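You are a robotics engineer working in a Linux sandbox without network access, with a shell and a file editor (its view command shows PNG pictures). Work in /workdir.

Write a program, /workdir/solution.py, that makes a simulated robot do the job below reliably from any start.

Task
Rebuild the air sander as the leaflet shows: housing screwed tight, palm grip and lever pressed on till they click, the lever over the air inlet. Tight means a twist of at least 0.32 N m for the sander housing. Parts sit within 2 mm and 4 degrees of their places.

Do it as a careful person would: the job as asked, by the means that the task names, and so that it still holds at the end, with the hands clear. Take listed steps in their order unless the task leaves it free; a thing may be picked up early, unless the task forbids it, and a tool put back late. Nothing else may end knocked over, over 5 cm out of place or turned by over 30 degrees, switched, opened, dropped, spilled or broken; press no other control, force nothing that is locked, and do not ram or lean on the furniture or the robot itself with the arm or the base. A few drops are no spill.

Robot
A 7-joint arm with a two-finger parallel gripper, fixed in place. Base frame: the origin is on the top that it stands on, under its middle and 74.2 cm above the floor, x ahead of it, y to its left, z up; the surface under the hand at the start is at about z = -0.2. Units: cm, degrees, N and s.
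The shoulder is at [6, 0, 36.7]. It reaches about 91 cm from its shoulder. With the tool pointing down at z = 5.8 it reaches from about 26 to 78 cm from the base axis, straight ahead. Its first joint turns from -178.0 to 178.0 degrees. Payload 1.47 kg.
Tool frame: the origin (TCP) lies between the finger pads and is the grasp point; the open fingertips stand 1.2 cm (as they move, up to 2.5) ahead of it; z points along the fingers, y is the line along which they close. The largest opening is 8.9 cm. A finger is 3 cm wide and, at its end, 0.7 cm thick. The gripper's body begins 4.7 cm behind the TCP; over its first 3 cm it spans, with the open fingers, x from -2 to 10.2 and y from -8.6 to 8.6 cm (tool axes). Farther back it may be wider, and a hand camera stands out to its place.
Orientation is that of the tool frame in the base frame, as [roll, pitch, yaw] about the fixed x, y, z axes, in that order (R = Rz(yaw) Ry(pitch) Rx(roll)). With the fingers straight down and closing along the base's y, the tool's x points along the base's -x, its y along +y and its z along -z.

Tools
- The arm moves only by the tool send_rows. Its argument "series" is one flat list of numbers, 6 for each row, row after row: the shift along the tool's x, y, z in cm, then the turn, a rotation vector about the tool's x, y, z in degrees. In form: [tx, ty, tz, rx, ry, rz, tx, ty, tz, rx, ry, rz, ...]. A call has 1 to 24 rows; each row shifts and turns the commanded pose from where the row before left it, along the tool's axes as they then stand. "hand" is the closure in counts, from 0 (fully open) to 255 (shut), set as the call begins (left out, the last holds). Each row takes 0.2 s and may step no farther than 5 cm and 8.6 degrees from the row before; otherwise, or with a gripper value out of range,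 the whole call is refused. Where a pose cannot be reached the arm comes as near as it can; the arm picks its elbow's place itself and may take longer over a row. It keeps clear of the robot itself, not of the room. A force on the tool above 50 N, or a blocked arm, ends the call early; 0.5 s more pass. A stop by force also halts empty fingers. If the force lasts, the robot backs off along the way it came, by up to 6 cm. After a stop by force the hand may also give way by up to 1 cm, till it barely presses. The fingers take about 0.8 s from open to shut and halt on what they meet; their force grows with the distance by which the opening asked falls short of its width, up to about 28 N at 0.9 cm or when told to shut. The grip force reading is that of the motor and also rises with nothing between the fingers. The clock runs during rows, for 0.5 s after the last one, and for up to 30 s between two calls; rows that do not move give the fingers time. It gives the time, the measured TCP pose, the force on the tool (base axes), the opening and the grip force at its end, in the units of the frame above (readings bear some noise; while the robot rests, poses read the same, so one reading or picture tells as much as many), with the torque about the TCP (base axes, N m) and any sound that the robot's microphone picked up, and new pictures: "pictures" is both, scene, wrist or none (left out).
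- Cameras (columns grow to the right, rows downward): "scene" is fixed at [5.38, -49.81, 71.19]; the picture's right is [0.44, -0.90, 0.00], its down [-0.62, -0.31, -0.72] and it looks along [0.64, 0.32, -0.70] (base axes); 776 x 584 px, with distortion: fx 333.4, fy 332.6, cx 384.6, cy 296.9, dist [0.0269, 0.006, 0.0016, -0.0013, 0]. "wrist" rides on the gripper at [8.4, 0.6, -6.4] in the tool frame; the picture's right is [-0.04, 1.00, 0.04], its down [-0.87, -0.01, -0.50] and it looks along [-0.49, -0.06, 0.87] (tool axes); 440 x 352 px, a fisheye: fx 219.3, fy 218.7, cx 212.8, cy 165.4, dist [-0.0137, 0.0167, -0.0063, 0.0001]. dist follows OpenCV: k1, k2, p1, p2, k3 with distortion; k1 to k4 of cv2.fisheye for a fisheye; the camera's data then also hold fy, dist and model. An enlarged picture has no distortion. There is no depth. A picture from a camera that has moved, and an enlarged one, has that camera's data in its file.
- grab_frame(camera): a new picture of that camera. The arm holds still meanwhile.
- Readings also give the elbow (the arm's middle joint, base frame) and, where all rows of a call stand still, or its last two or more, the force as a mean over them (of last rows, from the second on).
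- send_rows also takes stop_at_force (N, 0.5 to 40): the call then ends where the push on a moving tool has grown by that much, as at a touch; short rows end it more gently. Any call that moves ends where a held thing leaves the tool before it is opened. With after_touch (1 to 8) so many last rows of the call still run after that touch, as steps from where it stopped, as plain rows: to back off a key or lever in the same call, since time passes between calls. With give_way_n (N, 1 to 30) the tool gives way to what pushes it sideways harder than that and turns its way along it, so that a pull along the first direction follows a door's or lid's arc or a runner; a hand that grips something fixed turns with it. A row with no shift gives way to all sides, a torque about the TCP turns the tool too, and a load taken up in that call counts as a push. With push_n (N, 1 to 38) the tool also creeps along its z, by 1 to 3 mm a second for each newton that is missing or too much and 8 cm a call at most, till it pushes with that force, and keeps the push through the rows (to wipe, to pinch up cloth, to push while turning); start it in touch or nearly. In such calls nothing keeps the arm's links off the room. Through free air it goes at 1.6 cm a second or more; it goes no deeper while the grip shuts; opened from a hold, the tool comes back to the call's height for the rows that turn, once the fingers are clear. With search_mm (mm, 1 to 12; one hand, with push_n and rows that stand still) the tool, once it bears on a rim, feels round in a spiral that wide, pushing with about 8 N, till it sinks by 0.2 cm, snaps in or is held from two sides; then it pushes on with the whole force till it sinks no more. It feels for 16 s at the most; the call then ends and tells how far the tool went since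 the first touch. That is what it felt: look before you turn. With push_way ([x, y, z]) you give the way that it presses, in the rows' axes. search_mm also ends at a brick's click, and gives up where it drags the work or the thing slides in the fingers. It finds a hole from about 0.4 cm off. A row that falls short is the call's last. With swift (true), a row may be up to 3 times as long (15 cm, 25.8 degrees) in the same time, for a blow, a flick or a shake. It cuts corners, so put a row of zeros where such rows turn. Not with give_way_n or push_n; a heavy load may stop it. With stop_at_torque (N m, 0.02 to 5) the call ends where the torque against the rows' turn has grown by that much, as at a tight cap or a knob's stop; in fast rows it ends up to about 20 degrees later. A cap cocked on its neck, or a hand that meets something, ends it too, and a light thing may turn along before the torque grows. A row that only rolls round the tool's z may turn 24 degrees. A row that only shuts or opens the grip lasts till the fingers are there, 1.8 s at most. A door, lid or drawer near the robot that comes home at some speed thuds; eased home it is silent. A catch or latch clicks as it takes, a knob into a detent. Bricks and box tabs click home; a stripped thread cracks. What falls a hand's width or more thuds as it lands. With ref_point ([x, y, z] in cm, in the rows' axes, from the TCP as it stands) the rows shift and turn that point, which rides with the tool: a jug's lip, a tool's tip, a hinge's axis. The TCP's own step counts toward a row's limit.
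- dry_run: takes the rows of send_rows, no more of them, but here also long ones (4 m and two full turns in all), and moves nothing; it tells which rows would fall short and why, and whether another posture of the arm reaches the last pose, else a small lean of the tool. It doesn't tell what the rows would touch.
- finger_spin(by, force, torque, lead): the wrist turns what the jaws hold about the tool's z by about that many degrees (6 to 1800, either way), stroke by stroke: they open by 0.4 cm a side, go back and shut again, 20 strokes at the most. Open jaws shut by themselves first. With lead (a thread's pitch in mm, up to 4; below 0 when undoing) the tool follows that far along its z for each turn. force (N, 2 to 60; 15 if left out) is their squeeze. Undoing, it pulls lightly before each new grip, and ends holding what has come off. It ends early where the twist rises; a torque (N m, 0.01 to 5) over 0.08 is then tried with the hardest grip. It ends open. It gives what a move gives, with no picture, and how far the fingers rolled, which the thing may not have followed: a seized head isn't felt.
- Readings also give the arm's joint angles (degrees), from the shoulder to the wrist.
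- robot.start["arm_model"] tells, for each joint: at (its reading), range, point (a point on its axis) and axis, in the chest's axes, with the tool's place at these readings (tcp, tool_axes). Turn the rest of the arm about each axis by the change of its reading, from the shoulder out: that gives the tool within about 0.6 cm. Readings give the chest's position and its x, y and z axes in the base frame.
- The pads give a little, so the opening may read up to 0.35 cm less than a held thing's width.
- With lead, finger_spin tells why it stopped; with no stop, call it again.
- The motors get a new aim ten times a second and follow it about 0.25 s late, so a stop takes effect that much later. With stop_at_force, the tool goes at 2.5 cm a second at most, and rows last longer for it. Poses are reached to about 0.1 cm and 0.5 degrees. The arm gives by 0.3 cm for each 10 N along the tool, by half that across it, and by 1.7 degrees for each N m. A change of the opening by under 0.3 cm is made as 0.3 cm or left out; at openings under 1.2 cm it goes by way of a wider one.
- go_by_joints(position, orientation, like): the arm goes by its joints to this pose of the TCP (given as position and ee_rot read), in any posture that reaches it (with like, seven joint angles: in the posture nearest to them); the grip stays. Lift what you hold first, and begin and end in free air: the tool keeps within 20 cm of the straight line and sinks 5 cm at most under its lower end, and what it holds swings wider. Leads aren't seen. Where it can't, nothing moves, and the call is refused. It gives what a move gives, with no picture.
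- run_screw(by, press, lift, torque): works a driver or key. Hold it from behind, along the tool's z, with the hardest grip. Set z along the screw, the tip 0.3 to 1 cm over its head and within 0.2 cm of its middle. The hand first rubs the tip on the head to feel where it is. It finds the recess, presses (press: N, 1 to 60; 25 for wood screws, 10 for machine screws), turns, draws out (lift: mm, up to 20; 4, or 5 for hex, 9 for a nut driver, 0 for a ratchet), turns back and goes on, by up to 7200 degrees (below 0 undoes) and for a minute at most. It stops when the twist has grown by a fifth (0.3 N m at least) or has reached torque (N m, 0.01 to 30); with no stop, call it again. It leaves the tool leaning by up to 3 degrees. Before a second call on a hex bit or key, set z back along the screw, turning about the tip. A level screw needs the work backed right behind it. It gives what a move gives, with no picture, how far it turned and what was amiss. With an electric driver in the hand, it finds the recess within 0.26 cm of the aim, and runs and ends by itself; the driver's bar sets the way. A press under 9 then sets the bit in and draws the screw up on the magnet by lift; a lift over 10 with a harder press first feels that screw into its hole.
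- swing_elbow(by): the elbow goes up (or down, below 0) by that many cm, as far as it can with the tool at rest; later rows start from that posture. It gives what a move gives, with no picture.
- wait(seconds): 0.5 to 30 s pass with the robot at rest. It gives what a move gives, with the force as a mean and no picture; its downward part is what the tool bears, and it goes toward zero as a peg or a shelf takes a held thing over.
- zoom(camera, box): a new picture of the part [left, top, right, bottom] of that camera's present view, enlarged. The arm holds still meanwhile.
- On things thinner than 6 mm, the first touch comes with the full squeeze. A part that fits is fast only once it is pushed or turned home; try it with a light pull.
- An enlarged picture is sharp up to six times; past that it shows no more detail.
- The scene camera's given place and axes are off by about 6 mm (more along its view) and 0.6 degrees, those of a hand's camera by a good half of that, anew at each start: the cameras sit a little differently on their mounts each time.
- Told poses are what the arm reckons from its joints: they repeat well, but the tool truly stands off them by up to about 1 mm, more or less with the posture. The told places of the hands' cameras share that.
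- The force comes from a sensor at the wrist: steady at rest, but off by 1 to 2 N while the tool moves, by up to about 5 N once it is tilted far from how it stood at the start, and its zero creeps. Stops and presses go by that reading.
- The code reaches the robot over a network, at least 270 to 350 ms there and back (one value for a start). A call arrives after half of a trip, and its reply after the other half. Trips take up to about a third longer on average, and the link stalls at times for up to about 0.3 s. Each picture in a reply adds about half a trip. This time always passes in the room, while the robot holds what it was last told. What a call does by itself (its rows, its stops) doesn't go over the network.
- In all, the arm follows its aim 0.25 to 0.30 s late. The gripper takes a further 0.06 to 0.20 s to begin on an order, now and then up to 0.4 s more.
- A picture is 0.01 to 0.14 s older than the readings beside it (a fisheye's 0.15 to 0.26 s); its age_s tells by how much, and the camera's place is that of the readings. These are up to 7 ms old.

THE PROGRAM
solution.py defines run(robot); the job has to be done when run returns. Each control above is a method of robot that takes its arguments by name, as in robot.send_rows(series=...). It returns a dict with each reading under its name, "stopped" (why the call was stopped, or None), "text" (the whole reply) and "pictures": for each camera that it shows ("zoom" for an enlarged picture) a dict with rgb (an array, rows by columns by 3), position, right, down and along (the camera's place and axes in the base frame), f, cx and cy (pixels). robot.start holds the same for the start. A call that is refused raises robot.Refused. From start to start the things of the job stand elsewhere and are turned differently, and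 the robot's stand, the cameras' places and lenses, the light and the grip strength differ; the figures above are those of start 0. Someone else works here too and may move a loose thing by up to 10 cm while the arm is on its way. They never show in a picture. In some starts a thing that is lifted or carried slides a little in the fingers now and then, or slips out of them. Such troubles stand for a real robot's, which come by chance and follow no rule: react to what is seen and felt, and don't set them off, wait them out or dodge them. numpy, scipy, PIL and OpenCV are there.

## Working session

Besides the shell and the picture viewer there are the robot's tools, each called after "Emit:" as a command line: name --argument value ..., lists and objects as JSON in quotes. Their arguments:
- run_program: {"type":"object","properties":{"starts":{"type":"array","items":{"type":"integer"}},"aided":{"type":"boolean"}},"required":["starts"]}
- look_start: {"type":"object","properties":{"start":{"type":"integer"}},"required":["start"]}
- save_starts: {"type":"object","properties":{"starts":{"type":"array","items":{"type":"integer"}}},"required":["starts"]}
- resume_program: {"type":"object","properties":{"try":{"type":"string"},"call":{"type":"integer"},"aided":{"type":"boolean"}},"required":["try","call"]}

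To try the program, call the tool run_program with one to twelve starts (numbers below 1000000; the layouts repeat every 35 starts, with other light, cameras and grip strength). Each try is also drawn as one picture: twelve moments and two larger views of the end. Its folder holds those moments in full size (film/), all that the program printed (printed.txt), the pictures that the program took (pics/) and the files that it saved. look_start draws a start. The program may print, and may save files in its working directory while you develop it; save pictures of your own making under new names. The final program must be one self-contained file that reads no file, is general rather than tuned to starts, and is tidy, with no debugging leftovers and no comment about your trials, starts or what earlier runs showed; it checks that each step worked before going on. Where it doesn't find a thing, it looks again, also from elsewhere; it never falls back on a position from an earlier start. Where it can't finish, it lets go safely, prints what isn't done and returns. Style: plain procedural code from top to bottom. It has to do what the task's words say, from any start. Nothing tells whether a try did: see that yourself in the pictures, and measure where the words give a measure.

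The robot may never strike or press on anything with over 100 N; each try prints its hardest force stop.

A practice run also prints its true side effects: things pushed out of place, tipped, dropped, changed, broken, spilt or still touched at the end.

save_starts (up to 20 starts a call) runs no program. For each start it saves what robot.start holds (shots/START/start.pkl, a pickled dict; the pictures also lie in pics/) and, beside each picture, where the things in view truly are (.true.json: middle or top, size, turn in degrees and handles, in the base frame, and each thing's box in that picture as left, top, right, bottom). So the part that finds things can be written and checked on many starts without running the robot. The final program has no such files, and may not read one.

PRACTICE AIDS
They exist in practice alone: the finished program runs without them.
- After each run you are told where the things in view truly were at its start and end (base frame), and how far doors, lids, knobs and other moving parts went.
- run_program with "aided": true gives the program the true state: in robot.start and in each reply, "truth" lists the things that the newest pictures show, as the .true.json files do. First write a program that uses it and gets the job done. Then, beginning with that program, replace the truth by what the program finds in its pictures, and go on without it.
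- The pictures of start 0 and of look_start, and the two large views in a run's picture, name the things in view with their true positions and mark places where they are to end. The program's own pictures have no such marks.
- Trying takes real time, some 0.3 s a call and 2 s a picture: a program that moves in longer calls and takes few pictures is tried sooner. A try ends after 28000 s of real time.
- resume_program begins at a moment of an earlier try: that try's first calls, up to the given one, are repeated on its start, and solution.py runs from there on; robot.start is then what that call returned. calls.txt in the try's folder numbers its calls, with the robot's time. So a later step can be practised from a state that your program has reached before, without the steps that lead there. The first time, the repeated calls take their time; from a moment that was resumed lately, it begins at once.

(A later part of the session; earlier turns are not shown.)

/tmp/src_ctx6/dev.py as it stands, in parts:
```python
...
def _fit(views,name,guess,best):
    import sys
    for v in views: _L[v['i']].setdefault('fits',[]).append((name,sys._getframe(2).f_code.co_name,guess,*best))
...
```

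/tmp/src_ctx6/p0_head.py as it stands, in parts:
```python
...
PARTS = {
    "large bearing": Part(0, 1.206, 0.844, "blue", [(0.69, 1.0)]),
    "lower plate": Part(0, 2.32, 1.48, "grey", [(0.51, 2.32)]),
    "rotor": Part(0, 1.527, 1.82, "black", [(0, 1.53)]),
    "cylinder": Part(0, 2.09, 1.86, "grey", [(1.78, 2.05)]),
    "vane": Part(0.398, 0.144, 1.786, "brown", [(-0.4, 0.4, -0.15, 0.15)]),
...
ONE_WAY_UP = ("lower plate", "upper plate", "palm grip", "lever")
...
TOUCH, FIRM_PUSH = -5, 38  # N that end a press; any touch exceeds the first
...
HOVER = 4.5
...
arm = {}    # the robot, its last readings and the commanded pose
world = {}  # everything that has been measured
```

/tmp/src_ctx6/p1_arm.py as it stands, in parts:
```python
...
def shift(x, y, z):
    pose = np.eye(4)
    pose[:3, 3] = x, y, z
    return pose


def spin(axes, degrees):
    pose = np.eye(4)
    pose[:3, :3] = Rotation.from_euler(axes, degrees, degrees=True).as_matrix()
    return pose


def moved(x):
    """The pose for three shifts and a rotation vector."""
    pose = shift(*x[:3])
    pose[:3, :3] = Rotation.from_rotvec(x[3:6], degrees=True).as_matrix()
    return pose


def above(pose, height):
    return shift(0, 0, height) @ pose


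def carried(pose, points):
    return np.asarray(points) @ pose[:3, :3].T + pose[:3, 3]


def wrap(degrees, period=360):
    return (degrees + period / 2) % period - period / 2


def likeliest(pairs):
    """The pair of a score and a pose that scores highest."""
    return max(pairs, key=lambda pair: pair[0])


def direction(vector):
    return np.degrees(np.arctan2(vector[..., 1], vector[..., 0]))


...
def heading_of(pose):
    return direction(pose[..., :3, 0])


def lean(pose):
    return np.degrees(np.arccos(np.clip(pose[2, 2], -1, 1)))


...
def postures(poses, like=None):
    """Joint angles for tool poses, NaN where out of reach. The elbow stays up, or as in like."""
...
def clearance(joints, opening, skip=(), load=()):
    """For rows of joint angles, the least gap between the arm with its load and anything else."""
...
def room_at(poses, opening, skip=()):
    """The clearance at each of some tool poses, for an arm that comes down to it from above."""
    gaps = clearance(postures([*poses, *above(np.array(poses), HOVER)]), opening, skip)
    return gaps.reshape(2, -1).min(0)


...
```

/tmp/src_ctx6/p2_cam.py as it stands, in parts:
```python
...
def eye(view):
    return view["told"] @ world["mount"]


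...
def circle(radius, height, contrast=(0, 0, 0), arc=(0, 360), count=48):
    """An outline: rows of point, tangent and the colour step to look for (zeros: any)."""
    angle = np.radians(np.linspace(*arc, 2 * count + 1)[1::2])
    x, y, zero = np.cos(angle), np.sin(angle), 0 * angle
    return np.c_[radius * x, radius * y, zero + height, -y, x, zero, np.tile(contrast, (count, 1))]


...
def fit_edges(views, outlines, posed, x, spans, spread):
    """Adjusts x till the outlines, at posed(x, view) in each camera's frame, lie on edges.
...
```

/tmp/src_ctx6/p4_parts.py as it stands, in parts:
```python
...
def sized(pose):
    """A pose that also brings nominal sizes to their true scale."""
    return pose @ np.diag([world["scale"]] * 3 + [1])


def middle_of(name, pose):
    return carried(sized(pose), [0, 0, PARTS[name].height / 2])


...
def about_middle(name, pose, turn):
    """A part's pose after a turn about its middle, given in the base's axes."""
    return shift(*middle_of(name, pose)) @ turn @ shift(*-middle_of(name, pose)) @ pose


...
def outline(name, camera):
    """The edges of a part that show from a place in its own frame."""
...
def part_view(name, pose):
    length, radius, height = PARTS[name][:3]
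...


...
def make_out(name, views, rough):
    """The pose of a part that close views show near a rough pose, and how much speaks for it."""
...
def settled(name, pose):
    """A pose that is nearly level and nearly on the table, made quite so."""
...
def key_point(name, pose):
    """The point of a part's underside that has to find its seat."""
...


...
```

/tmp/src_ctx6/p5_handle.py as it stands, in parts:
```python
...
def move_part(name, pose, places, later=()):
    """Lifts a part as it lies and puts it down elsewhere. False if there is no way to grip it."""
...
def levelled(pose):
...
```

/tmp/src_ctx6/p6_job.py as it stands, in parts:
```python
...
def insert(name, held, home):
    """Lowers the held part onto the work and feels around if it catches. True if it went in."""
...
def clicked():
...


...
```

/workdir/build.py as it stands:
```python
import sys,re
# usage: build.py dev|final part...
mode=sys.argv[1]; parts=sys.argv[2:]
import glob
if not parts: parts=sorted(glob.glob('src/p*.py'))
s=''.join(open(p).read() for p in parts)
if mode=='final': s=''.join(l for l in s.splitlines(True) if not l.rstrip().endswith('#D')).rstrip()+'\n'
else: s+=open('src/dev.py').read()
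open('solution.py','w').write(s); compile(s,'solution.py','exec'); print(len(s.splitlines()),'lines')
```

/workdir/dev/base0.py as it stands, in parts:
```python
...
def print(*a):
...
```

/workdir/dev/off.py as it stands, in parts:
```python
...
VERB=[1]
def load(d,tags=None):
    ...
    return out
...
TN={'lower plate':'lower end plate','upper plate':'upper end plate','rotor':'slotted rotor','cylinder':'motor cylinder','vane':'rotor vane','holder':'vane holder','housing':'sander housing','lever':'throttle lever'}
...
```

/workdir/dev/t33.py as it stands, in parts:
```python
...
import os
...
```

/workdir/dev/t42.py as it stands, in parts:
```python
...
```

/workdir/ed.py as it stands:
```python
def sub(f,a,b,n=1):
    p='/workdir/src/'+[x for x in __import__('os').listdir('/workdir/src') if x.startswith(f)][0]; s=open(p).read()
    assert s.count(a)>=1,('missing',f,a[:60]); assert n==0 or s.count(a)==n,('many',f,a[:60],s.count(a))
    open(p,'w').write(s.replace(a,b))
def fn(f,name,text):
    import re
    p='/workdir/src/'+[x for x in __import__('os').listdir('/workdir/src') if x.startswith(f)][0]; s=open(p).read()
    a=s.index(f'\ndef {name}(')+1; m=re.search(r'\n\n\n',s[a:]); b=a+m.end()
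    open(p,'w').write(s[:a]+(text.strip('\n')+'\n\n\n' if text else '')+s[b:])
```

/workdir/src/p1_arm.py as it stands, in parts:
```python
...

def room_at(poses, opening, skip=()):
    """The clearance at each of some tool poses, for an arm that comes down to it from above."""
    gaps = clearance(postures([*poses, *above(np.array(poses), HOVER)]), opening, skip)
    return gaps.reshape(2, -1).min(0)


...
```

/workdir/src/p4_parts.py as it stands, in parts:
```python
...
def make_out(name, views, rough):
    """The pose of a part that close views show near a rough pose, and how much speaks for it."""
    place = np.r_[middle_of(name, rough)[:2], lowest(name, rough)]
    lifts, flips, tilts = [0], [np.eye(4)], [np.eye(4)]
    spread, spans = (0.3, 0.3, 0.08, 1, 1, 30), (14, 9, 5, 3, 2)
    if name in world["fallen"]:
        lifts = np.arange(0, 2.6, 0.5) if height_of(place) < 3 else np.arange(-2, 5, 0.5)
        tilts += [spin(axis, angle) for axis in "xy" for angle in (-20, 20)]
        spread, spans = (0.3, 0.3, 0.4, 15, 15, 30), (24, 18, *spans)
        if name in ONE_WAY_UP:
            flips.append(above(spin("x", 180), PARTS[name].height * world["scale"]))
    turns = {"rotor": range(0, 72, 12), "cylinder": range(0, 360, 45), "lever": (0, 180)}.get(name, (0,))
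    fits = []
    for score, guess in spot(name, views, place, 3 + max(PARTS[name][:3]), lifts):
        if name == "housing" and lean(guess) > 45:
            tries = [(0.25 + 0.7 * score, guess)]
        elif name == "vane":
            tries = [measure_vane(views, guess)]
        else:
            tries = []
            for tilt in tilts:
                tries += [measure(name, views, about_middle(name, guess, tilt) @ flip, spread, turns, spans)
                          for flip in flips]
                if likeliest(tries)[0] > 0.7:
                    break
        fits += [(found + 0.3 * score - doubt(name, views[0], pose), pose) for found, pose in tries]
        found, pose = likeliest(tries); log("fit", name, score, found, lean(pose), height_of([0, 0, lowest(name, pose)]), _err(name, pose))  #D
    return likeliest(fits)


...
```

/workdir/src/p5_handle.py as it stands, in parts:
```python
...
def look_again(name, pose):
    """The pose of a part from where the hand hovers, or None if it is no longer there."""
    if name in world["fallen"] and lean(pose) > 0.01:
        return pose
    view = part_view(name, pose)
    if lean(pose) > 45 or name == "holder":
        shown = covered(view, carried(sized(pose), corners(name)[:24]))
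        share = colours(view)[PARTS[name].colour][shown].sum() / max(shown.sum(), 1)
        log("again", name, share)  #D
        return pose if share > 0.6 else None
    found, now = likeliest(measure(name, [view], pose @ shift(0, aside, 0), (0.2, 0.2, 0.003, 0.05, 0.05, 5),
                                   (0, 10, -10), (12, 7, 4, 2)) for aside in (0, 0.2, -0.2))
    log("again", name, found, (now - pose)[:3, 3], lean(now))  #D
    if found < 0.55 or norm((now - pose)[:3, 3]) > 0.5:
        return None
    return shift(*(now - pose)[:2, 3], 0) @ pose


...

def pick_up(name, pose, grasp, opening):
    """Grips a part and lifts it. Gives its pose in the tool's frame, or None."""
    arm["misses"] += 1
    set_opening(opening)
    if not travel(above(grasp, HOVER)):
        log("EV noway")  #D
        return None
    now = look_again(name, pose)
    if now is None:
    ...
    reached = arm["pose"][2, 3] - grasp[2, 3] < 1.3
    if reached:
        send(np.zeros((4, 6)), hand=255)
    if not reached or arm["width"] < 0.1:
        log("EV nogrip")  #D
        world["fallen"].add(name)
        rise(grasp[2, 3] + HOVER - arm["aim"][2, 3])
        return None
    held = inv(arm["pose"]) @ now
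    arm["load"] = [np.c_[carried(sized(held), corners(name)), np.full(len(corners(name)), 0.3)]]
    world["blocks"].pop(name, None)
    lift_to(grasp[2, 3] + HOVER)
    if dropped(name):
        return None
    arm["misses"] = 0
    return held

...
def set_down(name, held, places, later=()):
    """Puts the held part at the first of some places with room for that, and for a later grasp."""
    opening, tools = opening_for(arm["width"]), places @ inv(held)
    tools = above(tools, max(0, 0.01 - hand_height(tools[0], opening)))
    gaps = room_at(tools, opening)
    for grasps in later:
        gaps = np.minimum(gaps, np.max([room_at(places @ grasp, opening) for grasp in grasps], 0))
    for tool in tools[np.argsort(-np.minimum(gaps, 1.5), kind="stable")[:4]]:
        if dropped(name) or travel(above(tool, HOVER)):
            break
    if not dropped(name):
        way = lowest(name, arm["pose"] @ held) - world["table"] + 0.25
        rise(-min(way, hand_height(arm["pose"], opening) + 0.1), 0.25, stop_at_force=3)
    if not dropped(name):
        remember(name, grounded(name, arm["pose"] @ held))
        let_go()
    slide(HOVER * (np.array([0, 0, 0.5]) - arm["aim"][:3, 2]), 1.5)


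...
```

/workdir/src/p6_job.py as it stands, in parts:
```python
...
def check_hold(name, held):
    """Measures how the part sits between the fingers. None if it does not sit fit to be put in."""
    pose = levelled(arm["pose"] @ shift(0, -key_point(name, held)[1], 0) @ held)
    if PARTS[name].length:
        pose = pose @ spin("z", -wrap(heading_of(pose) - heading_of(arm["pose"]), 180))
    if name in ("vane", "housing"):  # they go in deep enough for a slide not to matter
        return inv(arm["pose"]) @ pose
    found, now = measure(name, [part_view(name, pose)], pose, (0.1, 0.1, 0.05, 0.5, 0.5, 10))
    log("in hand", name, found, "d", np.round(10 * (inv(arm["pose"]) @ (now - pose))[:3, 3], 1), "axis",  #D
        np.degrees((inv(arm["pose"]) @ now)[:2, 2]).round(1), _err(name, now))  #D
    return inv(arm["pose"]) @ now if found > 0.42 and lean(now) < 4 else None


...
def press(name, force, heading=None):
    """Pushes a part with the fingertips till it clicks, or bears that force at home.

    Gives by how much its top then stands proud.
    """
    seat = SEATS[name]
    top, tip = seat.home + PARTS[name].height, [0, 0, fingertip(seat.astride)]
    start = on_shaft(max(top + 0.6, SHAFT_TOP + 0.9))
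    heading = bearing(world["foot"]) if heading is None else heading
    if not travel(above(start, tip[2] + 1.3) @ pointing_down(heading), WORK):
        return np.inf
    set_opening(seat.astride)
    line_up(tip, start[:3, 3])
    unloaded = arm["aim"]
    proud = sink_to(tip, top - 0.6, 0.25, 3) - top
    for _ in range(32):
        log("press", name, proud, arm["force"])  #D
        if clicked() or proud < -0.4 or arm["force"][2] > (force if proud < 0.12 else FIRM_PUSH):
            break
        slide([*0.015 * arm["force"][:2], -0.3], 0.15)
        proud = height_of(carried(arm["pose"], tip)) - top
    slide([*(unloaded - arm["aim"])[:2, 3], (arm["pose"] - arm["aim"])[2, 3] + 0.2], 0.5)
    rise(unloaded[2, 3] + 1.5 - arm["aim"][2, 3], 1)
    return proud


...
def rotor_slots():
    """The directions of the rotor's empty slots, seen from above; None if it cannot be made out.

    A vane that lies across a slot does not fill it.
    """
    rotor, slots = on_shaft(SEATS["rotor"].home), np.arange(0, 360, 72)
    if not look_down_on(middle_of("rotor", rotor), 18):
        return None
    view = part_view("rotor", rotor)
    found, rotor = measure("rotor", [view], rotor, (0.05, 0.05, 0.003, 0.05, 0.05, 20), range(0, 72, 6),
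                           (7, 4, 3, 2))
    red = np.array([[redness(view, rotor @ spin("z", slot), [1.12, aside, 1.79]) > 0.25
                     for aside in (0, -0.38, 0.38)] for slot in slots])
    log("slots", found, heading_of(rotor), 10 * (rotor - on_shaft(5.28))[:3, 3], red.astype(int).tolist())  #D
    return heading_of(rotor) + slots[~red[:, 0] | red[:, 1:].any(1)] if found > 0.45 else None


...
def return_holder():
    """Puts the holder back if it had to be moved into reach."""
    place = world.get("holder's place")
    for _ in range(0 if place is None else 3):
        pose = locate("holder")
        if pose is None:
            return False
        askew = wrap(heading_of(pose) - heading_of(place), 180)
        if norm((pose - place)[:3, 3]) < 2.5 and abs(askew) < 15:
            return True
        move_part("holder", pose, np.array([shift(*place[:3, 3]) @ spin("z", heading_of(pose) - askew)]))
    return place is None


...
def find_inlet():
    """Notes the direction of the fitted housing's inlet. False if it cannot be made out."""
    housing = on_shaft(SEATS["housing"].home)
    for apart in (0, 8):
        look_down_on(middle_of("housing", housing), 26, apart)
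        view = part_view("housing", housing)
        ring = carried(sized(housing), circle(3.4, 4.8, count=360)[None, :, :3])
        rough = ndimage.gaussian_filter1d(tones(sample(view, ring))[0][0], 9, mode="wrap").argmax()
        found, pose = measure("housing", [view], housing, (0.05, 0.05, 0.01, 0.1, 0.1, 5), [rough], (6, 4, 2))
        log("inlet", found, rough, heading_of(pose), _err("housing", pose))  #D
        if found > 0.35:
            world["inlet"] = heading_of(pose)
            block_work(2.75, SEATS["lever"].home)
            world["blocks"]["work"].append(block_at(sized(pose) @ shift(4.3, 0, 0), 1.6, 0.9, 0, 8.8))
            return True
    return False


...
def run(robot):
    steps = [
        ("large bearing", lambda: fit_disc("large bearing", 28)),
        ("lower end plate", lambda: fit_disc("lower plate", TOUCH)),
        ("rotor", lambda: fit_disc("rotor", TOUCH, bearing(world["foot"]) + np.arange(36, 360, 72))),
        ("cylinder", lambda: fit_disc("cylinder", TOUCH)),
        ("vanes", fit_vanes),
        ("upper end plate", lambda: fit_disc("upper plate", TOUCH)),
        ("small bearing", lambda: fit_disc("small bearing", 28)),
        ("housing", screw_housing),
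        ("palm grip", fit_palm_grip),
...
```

```bash
cd /workdir && cat > /tmp/e.py <<'E'
from ed import *
fn('p4','measure','''
def variants(pose, turns, *steps):
    """A pose turned by some angles, each also after some level steps to and fro."""
    return [pose @ shift(*step, 0) @ spin("z", turn)
            for step in [(0, 0), *steps, *np.negative(steps)] for turn in turns]


def measure(name, views, guesses, spread, spans=(14, 9, 5, 3, 2)):
    """Fits a part's edges to some views. Gives the share of them that was found, and its pose.

    The told places of later views may be a little off against the first.
    """
    def posed(x, view):
        return sized(inv(eye(view)) @ shift(*x[6:] * (view is not views[0]), 0) @ guess @ moved(x))

    fits = []
    for guess in guesses:
        outlines = [outline(name, carried(inv(guess), eye(view)[:3, 3])) for view in views]
        x, found = fit_edges(views, outlines, posed, np.zeros(8), spans, np.r_[spread, 0.05, 0.05])
        fits.append((found.mean() - min(0.1, 0.01 * norm(x[3:5])) - (norm(x[:3]) > 3), guess @ moved(x)))
    _fit(views, name, guesses[0], likeliest(fits))  #D
    return likeliest(fits)
''')
sub('p4','''    turns = {"rotor": range(0, 72, 12), "cylinder": range(0, 360, 45), "lever": (0, 180)}.get(name, (0,))
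''','''    unknown = {"rotor": [range(0, 72, 12)], "cylinder": [range(0, 360, 45)], "lever": [(0, 180), (0.3, 0)]}
''')
sub('p4','''                tries += [measure(name, views, about_middle(name, guess, tilt) @ flip, spread, turns, spans)
                          for flip in flips]
''','''                guesses = variants(about_middle(name, guess, tilt), *unknown.get(name, [[0]]))
                tries += [measure(name, views, guesses @ flip, spread, spans) for flip in flips]
''')
sub('p5','''    found, now = likeliest(measure(name, [view], pose @ shift(0, aside, 0), (0.2, 0.2, 0.003, 0.05, 0.05, 5),
                                   (0, 10, -10), (12, 7, 4, 2)) for aside in (0, 0.2, -0.2))
''','''    found, now = measure(name, [view], variants(pose, (0, 10, -10), (0, 0.2)),
                         (0.2, 0.2, 0.003, 0.05, 0.05, 5), (12, 7, 4, 2))
''')
sub('p6','''    pose = levelled(arm["pose"] @ shift(0, -key_point(name, held)[1], 0) @ held)
    if PARTS[name].length:
        pose = pose @ spin("z", -wrap(heading_of(pose) - heading_of(arm["pose"]), 180))
''','''    pose = levelled(arm["pose"] @ shift(0, -key_point(name, held)[1], 0) @ held)
''')
sub('p6','[part_view(name, pose)], pose, (0.1','[part_view(name, pose)], [pose], (0.1')
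sub('p6','''    return inv(arm["pose"]) @ now if found > 0.42 and lean(now) < 4 else None''','''    return inv(arm["pose"]) @ now if found > (0.25 if name == "lever" else 0.42) and lean(now) < 4 else None''')
sub('p6','''measure("rotor", [view], rotor, (0.05, 0.05, 0.003, 0.05, 0.05, 20), range(0, 72, 6),
                           (7, 4, 3, 2))''','''measure("rotor", [view], variants(rotor, range(0, 72, 6)),
                           (0.05, 0.05, 0.003, 0.05, 0.05, 20), (7, 4, 3, 2))''')
sub('p6','''measure("housing", [view], housing, (0.05, 0.05, 0.01, 0.1, 0.1, 5), [rough], (6, 4, 2))''','''measure("housing", [view], [housing @ spin("z", rough)],
                              (0.05, 0.05, 0.01, 0.1, 0.1, 5), (6, 4, 2))''')
sub('p5','''def pick_up(name''','''def squared(name, pose):
    """A part's pose once the closing fingers have turned it square to themselves."""
    flat = abs(pose[2, 2]) > 0.7
    askew = wrap(direction(pose[:3, 0 if flat else 2]) - direction(arm["pose"][:3, 1]), 90)
    return about_middle(name, pose, spin("z", -askew)) if PARTS[name].length or not flat else pose


def pick_up(name''')
sub('p5','held = inv(arm["pose"]) @ now','held = inv(arm["pose"]) @ squared(name, now)')
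sub('p6','''        if clicked() or proud < -0.4 or arm["force"][2] > (force if proud < 0.12 else FIRM_PUSH):
''','''        if proud > 0.12:
            force = np.clip(arm["force"][2] + 5, force, FIRM_PUSH)
        if clicked() or proud < -0.4 or arm["force"][2] > force:
''')
sub('p6','bearing", 28)','bearing", 15)',0)
sub('p6','''        if norm((pose - place)[:3, 3]) < 2.5 and abs(askew) < 15:
            return True
        move_part("holder", pose, np.array([shift(*place[:3, 3]) @ spin("z", heading_of(pose) - askew)]))
''','''        if norm((pose - place)[:3, 3]) < 3.6 and abs(askew) < 20:
            return True
        nearby = np.vstack([[0, 0, 0], *(circle(radius, 0, count=8)[:, :3] for radius in (1.5, 3))])
        move_part("holder", pose, np.array([shift(*point) @ spin("z", heading_of(pose) - askew)
                                            for point in place[:3, 3] + nearby]))
''')
sub('p1','''def room_at(poses, opening, skip=()):''','''def room_at(poses, opening, skip=()):''')
sub('p5','''    gaps = room_at(tools, opening)
    for grasps''','''    gaps = np.minimum(room_at(tools, opening), clearance(postures(above(tools, HOVER)), opening, load=arm["load"]))
    for grasps''')
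E
python3 - <<'E'
import sys; sys.path.insert(0,'/workdir'); exec(open('/tmp/e.py').read())
E
grep -n "measure(" src/*.py | cut -c1-150; python3 build.py dev; timeout 550 python3 dev/t42.py 035 | tail -30
```

```text
src/p4_parts.py:180:def measure(name, views, guesses, spread, spans=(14, 9, 5, 3, 2)):
src/p4_parts.py:253:                tries += [measure(name, views, guesses @ flip, spread, spans) for flip in flips]
src/p5_handle.py:57:    found, now = measure(name, [view], variants(pose, (0, 10, -10), (0, 0.2)),
src/p6_job.py:24:    found, now = measure(name, [part_view(name, pose)], [pose], (0.1, 0.1, 0.05, 0.5, 0.5, 10))
src/p6_job.py:177:    found, rotor = measure("rotor", [view], variants(rotor, range(0, 72, 6)),
src/p6_job.py:272:        found, pose = measure("housing", [view], [housing @ spin("z", rough)],
1820 lines
035_start246 147 holder [ 1.28 20.1   0.    0.24  0.22]
035_start253 109 lever [  1.21   4.47   0.     0.2  179.99]
035_start253 113 lever [0.59 4.77 0.   0.19 0.11]
035_start257 115 lever [  1.2    4.3    0.     0.23 179.86]
035_start262 113 lever [0.73 5.18 0.   0.2  0.12]
035_start262 121 lever [  0.58   4.84   0.     0.2  179.92]
large bearing 13 merit min 1.27 max [0.03 0.   0.04 0.  ]
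lower plate 13 merit min 1.08 max [0.12 0.   0.04 0.  ]
rotor 13 merit min 1.03 max [0.06 0.   0.16 0.01]
cylinder 13 merit min 1.09 max [0.15 0.   0.14 5.81]
holder 102 merit min 1.05 max [20.1   0.    0.27  0.22]
upper plate 15 merit min 1.1 max [0.16 0.   0.06 0.  ]
small bearing 14 merit min 1.08 max [0.04 0.   0.05 0.  ]
housing 11 merit min 1.15 max [0.14 0.   1.03 0.01]
palm grip 14 merit min 1.15 max [0.07 0.   0.05 0.  ]
lever 17 merit min 0.58 max [  5.18   0.     0.23 179.99]
```

```bash
cd /workdir && cat > dev/t51.py <<'E'
# regression of make_out on recorded inspections against truth: t51.py part|all runs...
exec(open('dev/off.py').read()); VERB[0]=0
import os,time
R={}; rng=np.random.default_rng(0)
for d in sorted(sum([glob.glob(f'runs/{p}_*' if '_' not in p else f'runs/{p}') for p in sys.argv[2:]],[])):
    L=load(os.path.basename(d))
    for v in L:
        if 'rough' not in v: continue
        n,rough,ids,w=v['rough']
        if sys.argv[1] not in('all',n) or sys.argv[1]=='all' and n=='holder' and rng.random()>.3: continue
        world.update(w); world.update(mount=v['mount'],scale=v['scale'],table=v['table'],foot=v['foot'])
        t0=time.time(); m,P=make_out(n,[L[i] for i in ids],rough); P=settled(n,P); t0=time.time()-t0
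        T=[t for i in ids for t in L[i]['truth'] or [] if t['name']==TN.get(n,n)]
        mid=middle_of(n,P) if n!='housing' else carried(sized(P),[1.62,0,3.78])
        if not T: print(d[5:],v['i'],n,'no truth',round(m,2)); continue
        t=min(T,key=lambda t:norm(mid-t['centre'])); e=10*norm((mid-t['centre'])[:2])
        ya=abs(wrap(heading_of(P)-t['yaw'],{'rotor':72,'vane':180,'holder':180}.get(n,360)))*(n in('rotor','holder','lever','housing') and t['tilt']<20 or n=='housing')
        tl=abs(lean(P)-t['tilt']); tl=tl if n in (*ONE_WAY_UP,'housing') else min(tl,abs(180-lean(P)-t['tilt']))
        R.setdefault(n,[]).append((m,e,ya,tl,t0))
        if m<.9 or e>1.6 or ya>5 or tl>5: print(d[5:],v['i'],n,np.round(R[n][-1],2),'tilt',t['tilt'])
for n in R: a=np.array(R[n]); print(n,len(a),'merit min',a[:,0].min().round(2),'max',a[:,1:].max(0).round(2))
E
timeout 570 python3 dev/t51.py all 034 035
```

```text
(no output)
```

```bash
cd /workdir && (python3 -u dev/t51.py lever 034 035 > /tmp/o1 2>&1 &  python3 -u dev/t51.py all 035_start25[67] > /tmp/o2 2>&1 & sleep 200; cat /tmp/o1 /tmp/o2; free -m; top -bn1 | head -12)
```

```text
034_start235 145 lever [1.16 2.18 0.29 0.   0.21] tilt 0
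035_start245 109 lever [1.2  1.63 0.11 0.   0.2 ] tilt 0
lever 29 merit min 1.0 max [2.18 0.58 0.   2.83]
035_start257 43 rotor [ 0.08 25.73  4.   19.85  3.08] tilt 0
large bearing 2 merit min 1.27 max [0.73 0.   0.   0.06]
lower plate 2 merit min 1.23 max [0.68 0.   0.   0.06]
rotor 5 merit min 0.08 max [25.73  4.   19.85  3.08]
cylinder 2 merit min 1.22 max [0.78 0.   0.   0.16]
holder 5 merit min 1.19 max [1.46 0.33 0.   0.28]
upper plate 2 merit min 1.19 max [0.89 0.   0.   0.05]
small bearing 2 merit min 1.13 max [0.94 0.   0.   0.05]
housing 4 merit min 1.14 max [0.61 0.47 0.   1.05]
palm grip 3 merit min 1.16 max [0.81 0.   0.   0.05]
lever 3 merit min 1.15 max [0.79 0.54 0.   0.23]
               total        used        free      shared  buff/cache   available
Mem:            3984         360        3443          13         418        3623
Swap:              0           0           0
top - 13:22:30 up  5:41,  0 users,  load average: 0.19, 0.95, 1.03
Tasks: 81 total, 1 running, 80 sleep, 0 d-sleep, 0 stopped, 0 zombie
%Cpu(s):  2.4 us,  0.0 sy,  0.0 ni, 95.2 id,  0.0 wa,  0.0 hi,  0.0 si,  2.4 st 
MiB Mem :   3984.7 total,   3438.6 free,    363.7 used,    420.1 buff/cache     
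MiB Swap:      0.0 total,      0.0 free,      0.0 used.   3621.0 avail Mem 

  PID USER      PR  NI    VIRT    RES    SHR S  %CPU  %MEM     TIME+ COMMAND
  448 643       20   0    7672   1148   1008 S   4.9   0.0   0:02.84 memfd:sea+
    1 root      10 -10   66476  14008  10140 S   0.0   0.3   1:57.63 process_a+
    2 root      20   0       0      0      0 S   0.0   0.0   0:00.00 kthreadd
    3 root      20   0       0      0      0 S   0.0   0.0   0:00.00 pool_work+
    4 root       0 -20       0      0      0 I   0.0   0.0   0:00.00 kworker/R+
```

Emit:
run_program --starts '[266,268,270,271,274,275,277,284,288,292,247,248]' --aided true

```text
start 266: the program ran to its end; ended at 1422 s after 819 calls; force stops 0; side effects: none; picture: runs/036_start266/film.png
truly, at the start (base frame, cm): large bearing middle [46.9, 48.2, 0.1], turned -6.0 degrees; lower end plate middle [25.9, 26.8, 0.5], turned 9.0 degrees; slotted rotor middle [67.8, 44.1, 0.7], turned 27.0 degrees; motor cylinder middle [58.3, 41.1, 0.7], turned -129.0 degrees; rotor vane middle [70.3, 34.8, 1.1], turned -3.0 degrees; upper end plate middle [43.1, 2.0, 0.3], turned 13.0 degrees; small bearing middle [34.0, 31.3, 0.1], turned -61.0 degrees; sander housing middle [59.3, 9.2, 1.9], turned -72.0 degrees; palm grip middle [34.8, 10.7, 0.3], turned 152.0 degrees; throttle lever middle [23.0, 8.6, 0.2], turned -135.0 degrees
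truly, at the end (base frame, cm): sander housing middle [45.0, 19.4, 7.5], turned -143.0 degrees; palm grip middle [46.4, 20.4, 10.3], turned -173.0 degrees; throttle lever middle [45.1, 19.5, 11.5], turned -143.0 degrees
The sander is rebuilt.

start 268: the program ran to its end; ended at 1244 s after 737 calls; force stops 0; side effects: none; picture: runs/036_start268/film.png
truly, at the start (base frame, cm): large bearing middle [35.0, 31.1, 0.0], turned 139.0 degrees; lower end plate middle [67.5, 24.7, 0.3], turned 117.0 degrees; slotted rotor middle [50.2, 20.2, 0.5], turned 68.0 degrees; motor cylinder middle [20.7, 43.2, 0.5], turned 88.0 degrees; rotor vane middle [24.8, 37.6, 0.9], turned 92.0 degrees; rotor vane middle [27.7, 37.7, 0.9], turned -95.0 degrees; rotor vane middle [30.5, 37.8, 0.9], turned 91.0 degrees; rotor vane middle [33.4, 37.9, 0.9], turned 96.0 degrees; rotor vane middle [36.2, 37.9, 0.9], turned 88.0 degrees; upper end plate middle [46.9, 35.9, 0.2], turned -43.0 degrees; small bearing middle [53.9, 36.3, 0.0], turned -70.0 degrees; sander housing middle [65.2, 5.7, 1.7], turned 118.0 degrees; palm grip middle [58.3, 16.1, 0.2], turned 100.0 degrees; throttle lever middle [73.3, 18.2, 0.1], turned 18.0 degrees; vane holder middle [30.5, 37.8, 0.1], turned 1.0 degrees; leaflet middle [54.5, 61.2, 12.5], turned -1.0 degrees
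truly, at the end (base frame, cm): sander housing middle [49.8, 28.8, 6.9], turned 122.0 degrees; palm grip middle [50.7, 27.4, 9.5], turned 106.0 degrees; throttle lever middle [49.8, 28.7, 10.7], turned 123.0 degrees; vane holder middle [30.5, 37.8, 0.1], turned 1.0 degrees
The sander is rebuilt.

start 270: the program ran to its end; ended at 1287 s after 741 calls; force stops 0; side effects: none; picture: runs/036_start270/film.png
truly, at the start (base frame, cm): large bearing middle [38.4, -13.1, -0.3], turned 62.0 degrees; lower end plate middle [61.6, -14.5, 0.0], turned -109.0 degrees; slotted rotor middle [32.5, 4.2, 0.2], turned 118.0 degrees; motor cylinder middle [24.2, 9.0, 0.2], turned -136.0 degrees; rotor vane middle [32.9, 15.7, 0.5], turned -66.0 degrees; rotor vane middle [35.5, 16.8, 0.5], turned -69.0 degrees; upper end plate middle [55.7, 13.4, -0.1], turned 170.0 degrees; small bearing middle [51.2, 11.0, -0.3], turned -85.0 degrees; sander housing middle [82.1, 12.9, 1.3], turned -34.0 degrees; palm grip middle [53.0, -8.3, -0.1], turned -78.0 degrees; throttle lever middle [71.2, 0.3, -0.3], turned 37.0 degrees; vane holder middle [38.0, 17.9, -0.2], turned 24.0 degrees
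truly, at the end (base frame, cm): sander housing middle [57.9, 3.7, 6.5], turned -29.0 degrees; palm grip middle [56.5, 4.5, 9.1], turned -76.0 degrees; throttle lever middle [57.8, 3.7, 10.3], turned -29.0 degrees; vane holder middle [38.1, 18.0, -0.2], turned 24.0 degrees
The sander is rebuilt.

start 271: the program ran to its end; ended at 1189 s after 711 calls; force stops 1, the hardest at 50 N; side effects: none; picture: runs/036_start271/film.png
truly, at the start (base frame, cm): large bearing middle [60.4, -16.2, -0.2], turned -129.0 degrees; lower end plate middle [63.2, -4.2, 0.1], turned -157.0 degrees; slotted rotor middle [70.5, -26.2, 0.3], turned -18.0 degrees; motor cylinder middle [48.0, 3.3, 0.3], turned 8.0 degrees; upper end plate middle [55.1, -22.9, 0.0], turned 132.0 degrees; small bearing middle [36.1, -3.6, -0.2], turned 144.0 degrees; sander housing middle [20.7, 1.4, 1.5], turned -56.0 degrees; palm grip middle [66.3, 20.8, 0.0], turned 85.0 degrees; throttle lever middle [30.6, -16.1, -0.1], turned 172.0 degrees; vane holder middle [70.4, -11.7, -0.1], turned -180.0 degrees
truly, at the end (base frame, cm): sander housing middle [49.0, -8.9, 6.8], turned 130.0 degrees; palm grip middle [50.1, -10.2, 9.4], turned 52.0 degrees; throttle lever middle [49.1, -9.0, 10.6], turned 130.0 degrees; leaflet middle [42.7, -41.8, 11.9], turned -172.0 degrees
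The sander is rebuilt.

start 274: the program ran to its end; ended at 1430 s after 843 calls; force stops 0; side effects: none; picture: runs/036_start274/film.png
truly, at the start (base frame, cm): large bearing middle [64.9, 40.7, -0.2], turned 109.0 degrees; lower end plate middle [59.3, 36.5, 0.1], turned 168.0 degrees; slotted rotor middle [56.6, 23.3, 0.3], turned -55.0 degrees; motor cylinder middle [11.7, 26.1, 0.3], turned -78.0 degrees; rotor vane middle [23.8, 28.0, 0.7], turned -39.0 degrees; rotor vane middle [25.6, 30.3, 0.7], turned 146.0 degrees; rotor vane middle [27.5, 32.6, 0.7], turned 147.0 degrees; rotor vane middle [29.4, 34.9, 0.7], turned -39.0 degrees; rotor vane middle [31.2, 37.2, 0.7], turned 134.0 degrees; upper end plate middle [48.8, 11.1, 0.0], turned 44.0 degrees; small bearing middle [50.7, 31.9, -0.2], turned -47.0 degrees; sander housing middle [29.9, 49.8, 1.5], turned 5.0 degrees; palm grip middle [39.3, 41.0, 0.0], turned -126.0 degrees; throttle lever middle [64.4, 47.9, -0.1], turned 36.0 degrees
truly, at the end (base frame, cm): sander housing middle [40.3, 34.1, 7.0], turned 104.0 degrees; palm grip middle [40.7, 32.5, 9.7], turned -169.0 degrees; throttle lever middle [40.3, 34.0, 10.9], turned 104.0 degrees; vane holder middle [27.5, 32.7, -0.1], turned 51.0 degrees
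The sander is rebuilt.

start 275: the program ran to its end; ended at 1479 s after 843 calls; force stops 1, the hardest at 57 N; side effects: none; picture: runs/036_start275/film.png
truly, at the start (base frame, cm): large bearing middle [24.0, -25.9, 0.4], turned 2.0 degrees; lower end plate middle [29.2, -65.7, 0.7], turned 72.0 degrees; slotted rotor middle [18.6, -45.5, 0.9], turned -71.0 degrees; motor cylinder middle [31.5, -17.3, 0.9], turned 43.0 degrees; upper end plate middle [56.9, -35.1, 0.6], turned -115.0 degrees; small bearing middle [12.9, -44.0, 0.4], turned 26.0 degrees; sander housing middle [1.4, -34.3, 2.0], turned 152.0 degrees; palm grip middle [47.0, -28.4, 0.6], turned 162.0 degrees; throttle lever middle [-7.1, -28.9, 0.5], turned 152.0 degrees; vane holder middle [45.2, -53.0, 0.5], turned 163.0 degrees
truly, at the end (base frame, cm): sander housing middle [23.1, -39.6, 7.2], turned -88.0 degrees; palm grip middle [23.0, -37.9, 9.8], turned 136.0 degrees; throttle lever middle [23.1, -39.4, 10.9], turned -88.0 degrees
The sander is rebuilt.

start 277: the program ran to its end; ended at 511 s after 290 calls; force stops 0; side effects: none; picture: runs/036_start277/film.png
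truly, at the start (base frame, cm): large bearing middle [52.0, 17.3, 0.3], turned -34.0 degrees; lower end plate middle [38.2, 9.0, 0.6], turned -82.0 degrees; slotted rotor middle [30.9, 4.0, 0.8], turned 31.0 degrees; motor cylinder middle [32.8, 20.1, 0.8], turned -59.0 degrees; upper end plate middle [47.1, 36.9, 0.5], turned -33.0 degrees; small bearing middle [59.9, 22.8, 0.3], turned 118.0 degrees; sander housing middle [28.7, 35.4, 2.0], turned -124.0 degrees; palm grip middle [41.0, 54.6, 0.5], turned 91.0 degrees; throttle lever middle [44.8, 47.1, 0.4], turned 45.0 degrees; leaflet middle [6.6, 43.9, 12.4], turned 34.0 degrees; vane holder middle [20.0, 14.8, 0.4], turned 79.0 degrees
truly, at the end (base frame, cm): lower end plate middle [40.9, 29.0, 5.0], turned -58.0 degrees; slotted rotor middle [40.9, 29.0, 6.5], turned 76.0 degrees; motor cylinder middle [40.9, 29.1, 6.5], turned -23.0 degrees; rotor vane middle [40.0, 28.3, 6.5], turned 45.0 degrees; upper end plate middle [47.1, 36.9, 0.5], turned -33.0 degrees; small bearing middle [59.9, 22.8, 0.3], turned 118.0 degrees; sander housing middle [28.7, 35.4, 2.0], turned -124.0 degrees; palm grip middle [41.0, 54.6, 0.5], turned 91.0 degrees; throttle lever middle [44.8, 47.1, 0.4], turned 45.0 degrees; vane holder middle [20.0, 14.8, 0.4], turned 79.0 degrees; leaflet middle [6.6, 43.9, 12.4], turned 34.0 degrees
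Not done: vanes, upper end plate, small bearing, housing, palm grip, lever

start 284: the program ran to its end; ended at 1442 s after 801 calls; force stops 0; side effects: none; picture: runs/036_start284/film.png
truly, at the start (base frame, cm): large bearing middle [65.3, 52.7, 0.3], turned 65.0 degrees; lower end plate middle [23.4, 30.8, 0.6], turned -16.0 degrees; slotted rotor middle [43.4, 40.7, 0.8], turned -148.0 degrees; motor cylinder middle [48.1, 46.7, 0.8], turned -12.0 degrees; rotor vane middle [24.0, 15.4, 1.2], turned -34.0 degrees; rotor vane middle [25.5, 18.0, 1.2], turned 150.0 degrees; rotor vane middle [26.9, 20.5, 1.2], turned -32.0 degrees; rotor vane middle [28.4, 23.1, 1.2], turned 154.0 degrees; rotor vane middle [29.9, 25.6, 1.2], turned 157.0 degrees; upper end plate middle [36.4, 30.9, 0.5], turned -38.0 degrees; small bearing middle [53.9, 25.3, 0.3], turned 72.0 degrees; sander housing middle [76.6, 44.9, 2.0], turned -141.0 degrees; palm grip middle [44.0, 20.7, 0.5], turned 175.0 degrees; throttle lever middle [62.7, 39.0, 0.4], turned 49.0 degrees; vane holder middle [26.9, 20.5, 0.4], turned 60.0 degrees
truly, at the end (base frame, cm): sander housing middle [49.0, 33.7, 7.4], turned 49.0 degrees; palm grip middle [47.8, 32.4, 10.1], turned -168.0 degrees; throttle lever middle [48.9, 33.5, 11.3], turned 49.0 degrees; vane holder middle [27.0, 20.6, 0.4], turned 60.0 degrees
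The sander is rebuilt.

start 288: the program ran to its end; ended at 1347 s after 791 calls; force stops 0; side effects: none; picture: runs/036_start288/film.png
truly, at the start (base frame, cm): large bearing middle [58.5, 31.4, 0.4], turned 87.0 degrees; lower end plate middle [46.6, 19.7, 0.7], turned 155.0 degrees; slotted rotor middle [43.2, 44.8, 0.9], turned -25.0 degrees; motor cylinder middle [36.5, 22.1, 0.9], turned 11.0 degrees; rotor vane middle [15.6, 18.2, 1.3], turned 119.0 degrees; rotor vane middle [18.4, 19.5, 1.3], turned -71.0 degrees; rotor vane middle [21.1, 20.7, 1.3], turned -72.0 degrees; rotor vane middle [23.8, 22.0, 1.3], turned -62.0 degrees; rotor vane middle [26.5, 23.2, 1.3], turned -65.0 degrees; upper end plate middle [31.3, 50.0, 0.5], turned -45.0 degrees; small bearing middle [19.9, 35.1, 0.4], turned -159.0 degrees; sander housing middle [48.2, 29.6, 2.1], turned -72.0 degrees; palm grip middle [66.9, 52.9, 0.5], turned -39.0 degrees; throttle lever middle [46.9, 52.5, 0.4], turned 55.0 degrees; vane holder middle [21.1, 20.7, 0.4], turned 25.0 degrees; leaflet middle [9.7, 53.6, 13.4], turned 47.0 degrees
truly, at the end (base frame, cm): sander housing middle [41.0, 33.8, 7.6], turned -37.0 degrees; palm grip middle [39.7, 34.9, 10.3], turned -22.0 degrees; throttle lever middle [40.9, 33.9, 11.5], turned -37.0 degrees; vane holder middle [23.9, 22.0, 0.5], turned 25.0 degrees; leaflet middle [9.7, 53.6, 13.4], turned 47.0 degrees
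The sander is rebuilt.

start 292: the program ran to its end; ended at 2114 s after 1140 calls; force stops 0; side effects: none; picture: runs/036_start292/film.png
truly, at the start (base frame, cm): large bearing middle [55.5, 48.0, -0.5], turned -79.0 degrees; lower end plate middle [53.8, 20.4, -0.2], turned -96.0 degrees; slotted rotor middle [25.4, 3.7, 0.0], turned -127.0 degrees; motor cylinder middle [43.7, 41.3, 0.0], turned 119.0 degrees; rotor vane middle [20.9, 13.1, 0.4], turned -19.0 degrees; rotor vane middle [21.5, 15.9, 0.4], turned 168.0 degrees; rotor vane middle [22.1, 18.8, 0.4], turned 171.0 degrees; rotor vane middle [22.8, 21.6, 0.4], turned 161.0 degrees; rotor vane middle [23.4, 24.4, 0.4], turned 171.0 degrees; upper end plate middle [58.6, 30.7, -0.3], turned -67.0 degrees; small bearing middle [48.8, 45.0, -0.5], turned 108.0 degrees; sander housing middle [47.8, 11.6, 1.2], turned -80.0 degrees; palm grip middle [79.7, 30.8, -0.3], turned -155.0 degrees; throttle lever middle [65.3, 42.3, -0.4], turned 29.0 degrees; leaflet middle [25.3, 47.0, 11.5], turned 42.0 degrees; vane holder middle [22.1, 18.8, -0.4], turned 78.0 degrees
truly, at the end (base frame, cm): sander housing middle [46.8, 28.8, 6.5], turned 56.0 degrees; palm grip middle [45.9, 27.4, 9.1], turned -151.0 degrees; throttle lever middle [46.7, 28.7, 10.3], turned 56.0 degrees; leaflet middle [25.3, 47.0, 11.5], turned 42.0 degrees; vane holder middle [23.4, 19.3, -0.4], turned -102.0 degrees
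The sander is rebuilt.

start 247: the program ran to its end; ended at 1344 s after 754 calls; force stops 0; side effects: none; picture: runs/036_start247/film.png
truly, at the start (base frame, cm): large bearing middle [55.3, -18.2, 0.4], turned -5.0 degrees; lower end plate middle [51.9, -11.4, 0.8], turned 161.0 degrees; slotted rotor middle [41.0, -40.8, 1.0], turned 81.0 degrees; motor cylinder middle [60.9, -11.1, 1.0], turned 90.0 degrees; upper end plate middle [38.4, -35.9, 0.6], turned 111.0 degrees; small bearing middle [56.5, -40.1, 0.4], turned 34.0 degrees; sander housing middle [35.1, -19.1, 2.1], turned -47.0 degrees; palm grip middle [67.5, -22.6, 0.6], turned 60.0 degrees; throttle lever middle [23.9, -28.6, 0.5], turned -153.0 degrees; vane holder middle [67.8, -31.1, 0.5], turned -165.0 degrees; leaflet middle [43.4, -60.4, 13.4], turned -169.0 degrees
truly, at the end (base frame, cm): sander housing middle [48.3, -25.6, 7.5], turned 161.0 degrees; palm grip middle [50.0, -26.2, 10.3], turned 47.0 degrees; throttle lever middle [48.5, -25.7, 11.5], turned 161.0 degrees; vane holder middle [68.6, -31.0, 0.5], turned -165.0 degrees
The sander is rebuilt.

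start 248: the program crashed; ended at 311 s after 196 calls; force stops 0; side effects: none; picture: runs/036_start248/film.png
truly, at the start (base frame, cm): large bearing middle [69.4, -5.5, -0.2], turned 29.0 degrees; lower end plate middle [50.9, -0.2, 0.1], turned -72.0 degrees; slotted rotor middle [32.4, 0.6, 0.3], turned 115.0 degrees; motor cylinder middle [37.6, 8.1, 0.3], turned -8.0 degrees; upper end plate middle [69.5, 8.0, 0.0], turned 136.0 degrees; small bearing middle [50.7, 30.2, -0.2], turned 128.0 degrees; sander housing middle [62.0, 23.6, 1.5], turned -144.0 degrees; palm grip middle [31.7, 27.4, 0.0], turned 156.0 degrees; throttle lever middle [78.3, 22.5, -0.1], turned 5.0 degrees; vane holder middle [39.7, 18.8, -0.1], turned -9.0 degrees; leaflet middle [58.3, 45.3, 12.6], turned 11.0 degrees
truly, at the end (base frame, cm): large bearing middle [58.1, 11.4, 4.1], turned 48.0 degrees; lower end plate middle [58.2, 11.4, 4.5], turned -51.0 degrees; slotted rotor middle [53.8, -1.5, 0.3], turned -126.0 degrees; motor cylinder middle [37.6, 8.1, 0.3], turned -8.0 degrees; rotor vane middle [33.9, 19.7, 0.7], turned -99.0 degrees; rotor vane middle [36.8, 19.3, 0.7], turned -99.0 degrees; rotor vane middle [39.7, 18.8, 0.7], turned -99.0 degrees; upper end plate middle [69.5, 8.0, 0.0], turned 136.0 degrees; small bearing middle [50.7, 30.2, -0.2], turned 128.0 degrees; sander housing middle [62.0, 23.6, 1.5], turned -144.0 degrees; palm grip middle [31.7, 27.4, 0.0], turned 156.0 degrees; throttle lever middle [78.3, 22.5, -0.1], turned 5.0 degrees; vane holder middle [39.7, 18.8, -0.1], turned -9.0 degrees; leaflet middle [58.3, 45.3, 12.6], turned 11.0 degrees
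Traceback (most recent call last):
  File "solution.py", line 1817, in run
    try: _run(_Spy(robot))
         ~~~~^^^^^^^^^^^^^
  File "solution.py", line 1760, in run
    if not step():
           ~~~~^^
  File "solution.py", line 1745, in <lambda>
    ("rotor", lambda: fit_disc("rotor", TOUCH, bearing(world["foot"]) + np.arange(36, 360, 72))),
                      ~~~~~~~~^^^^^^^^^^^^^^^^^^^^^^^^^^^^^^^^^^^^^^^^^^^^^^^^^^^^^^^^^^^^^^^^^
  File "solution.py", line 1557, in fit_disc
    done = fit_part(name, [on_shaft(SEATS[name].home, heading) for heading in headings], force)
  File "solution.py", line 1544, in fit_part
    if not put_on(name, homes):
           ~~~~~~^^^^^^^^^^^^^
  File "solution.py", line 1500, in put_on
    done = advance(name, homes)
  File "solution.py", line 1485, in advance
    pose = locate(name)
  File "solution.py", line 1111, in locate
    pose = inspect(name, rough)
  File "solution.py", line 1064, in inspect
    fits.append(make_out(name, [world["steep view"], *slanted], rough))
                ~~~~~~~~^^^^^^^^^^^^^^^^^^^^^^^^^^^^^^^^^^^^^^^^^^^^^^
  File "solution.py", line 1035, in make_out
    tries += [measure(name, views, guesses @ flip, spread, spans) for flip in flips]
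              ~~~~~~~^^^^^^^^^^^^^^^^^^^^^^^^^^^^^^^^^^^^^^^^^^^^
  File "solution.py", line 972, in measure
    outlines = [outline(name, carried(inv(guess), eye(view)[:3, 3])) for view in views]
                ~~~~~~~^^^^^^^^^^^^^^^^^^^^^^^^^^^^^^^^^^^^^^^^^^^^^
  File "solution.py", line 920, in outline
    edges = underside(name)
  File "solution.py", line 908, in underside
    return [circle(*ring) for ring in rings[name]]
                                      ~~~~~^^^^^^
KeyError: 'rotor'
```

```bash
cd /workdir && python3 dev/sum.py 036; python3 dev/t33.py 036
```

```text
247 L2 The sander is rebuilt. |LB i =-0.02|LEP i =0.00|R i =0.00|C i =0.01|V i i i i mv2 i|UEP i =-0.01|SB i =0.03|H tip i =0.01 0.450|PG i SLIP#676 =0.02  snap|L feel 10.860 i =-0.01  snap|E mv1
248 L3 Traceback (most recent call last):
  File "<frozen runpy>" |LB i =-0.01|LEP i =0.02|R SLIP#186 lost CRASH KeyError: 'rotor'
266 L21 The sander is rebuilt. |LB i =-0.03|LEP i =0.03|R mv20 gone mv40 i =0.01|C i =0.01|V i i i i mv2 i|UEP feel 8.280 i =-0.01|SB i =0.01|H tip i =0.02 0.480|PG i =0.01  snap|L mv10 feel 10.900 i =-0.03  snap|E mv3
268 L23 The sander is rebuilt. |LB i =-0.02|LEP i =0.02|R i =0.01|C i =-0.03|V i i i i i|UEP i =-0.01|SB gone i =-0.01|H mv1 tip i =0.01 0.450|PG i SLIP#687 =-0.06  snap|L feel 10.870 i =-0.02  snap|E
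270 L25 The sander is rebuilt. |LB i =-0.03|LEP gone i =0.00|R i =-0.01|C mv10 i =-0.03|V i i i i i|UEP i =-0.04|SB i =0.01|H tip i =-0.02 0.470|PG i =-0.04  snap|L feel 10.800 i =-0.04  snap|E
271 L26 The sander is rebuilt. |LB i =0.00|LEP i =0.02|R i =0.03|C i =0.01|V i i i i i|UEP i =-0.01|SB i F50#488 =0.03|H mv30 tip i =0.03 0.500|PG i =0.01  snap|L i =-0.01  snap|E
274 L29 The sander is rebuilt. |LB mv10 i =-0.01|LEP i =-0.00|R i =0.00|C mv10 i =-0.02|V i i i i i|UEP i =-0.02|SB i =0.01|H tip i =0.02 0.500|PG mv22 i =-0.04  snap|L mv10 nogrip i =-0.03  snap|E
275 L30 The sander is rebuilt. |LB i F50#127 =-0.06|LEP SLIP#153 lost i =0.04|R feel 8.570 i =-0.01|C i =-0.01|V i i i SLIP#385 lost tip SLIP#455 lost i i|UEP i =-0.02|SB i SLIP#633 =0.02|H tip i =0.03 0.460|PG i =-0.02  snap|L feel 10.780 i =-0.02  snap|E
277 L32 Not done: vanes |LB i =-0.02|LEP feel 7.590 i =0.03|R i =0.00|C i =-0.03|V i nograsp|E
284 L4 The sander is rebuilt. |LB mv30 i =0.00|LEP i =0.03|R i =-0.01|C i =-0.01|V i i i i mv0 i|UEP feel 8.170 i =-0.01|SB i =0.02|H mv45 tip i =-0.00 0.470|PG i =0.02  snap|L i =-0.01  snap|E mv4
288 L8 The sander is rebuilt. |LB i =-0.02|LEP i =0.02|R i =0.00|C i =-0.01|V i i i mv1 i i|UEP i =-0.01|SB i =0.02|H mv0 tip i =0.02 0.480|PG mv30 i =-0.02  snap|L i =-0.02  snap|E mv3
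292 L12 The sander is rebuilt. |LB i =-0.03|LEP i =-0.01|R mv13 feel 8.600 i =-0.01|C i =-0.03|V i i SLIP#360 lost mv83 nogrip SLIP#387 mv84 tip i mv50 i SLIP#566 lost mv5 nogrip SLIP#592 mv23 SLIP#620 lost mv11 tip i|UEP i =-0.01|SB i =-0.01|H mv0 tip SLIP#856 lost tip i =-0.02 0.460|PG mv30 i =-0.02  snap|L mv10 feel 10.860 i =-0.04  snap|E mv34
247 1.05 ['1.14@-70', '1.11@-140', '1.18@5', '1.08@147', '1.16@75']
266 1.08 ['1.12@133', '1.16@-155', '1.03@63', '1.11@-85', '1.03@-10']
268 1.02 ['1.14@178', '1.19@-112', '1.12@110', '1.15@38', '1.08@-37']
270 1.02 ['1.09@-21', '1.06@-95', '1.10@52', '1.12@-169', '1.15@122']
271 1.04 ['1.04@26', '1.10@-47', '1.13@-115', '1.16@99', '1.08@174']
274 1.06 ['1.06@-24', '1.14@-93', '1.35@45', '1.05@-169', '1.04@116']
275 1.01 ['1.07@-42', '1.11@-109', '1.10@176', '1.19@32', '1.07@102']
277 1.07 ['1.07@-119']
284 1.05 ['1.14@18', '1.08@-124', '1.11@167', '1.15@-47', '1.08@92']
288 1.07 ['1.13@-20', '1.34@52', '1.13@-163', '1.17@126', '1.13@-90']
292 1.03 ['1.06@-110', '1.10@-35', '1.10@32', '1.13@100', '1.10@175']
{'name': 'rotor vane', 'centre': [47.0, 27.4, 5.5], 'size': [0.8, 0.3, 1.9], 'yaw': -2.0, 'tilt': 0, 'foot_top_z': [4.5, 6.4]}
```

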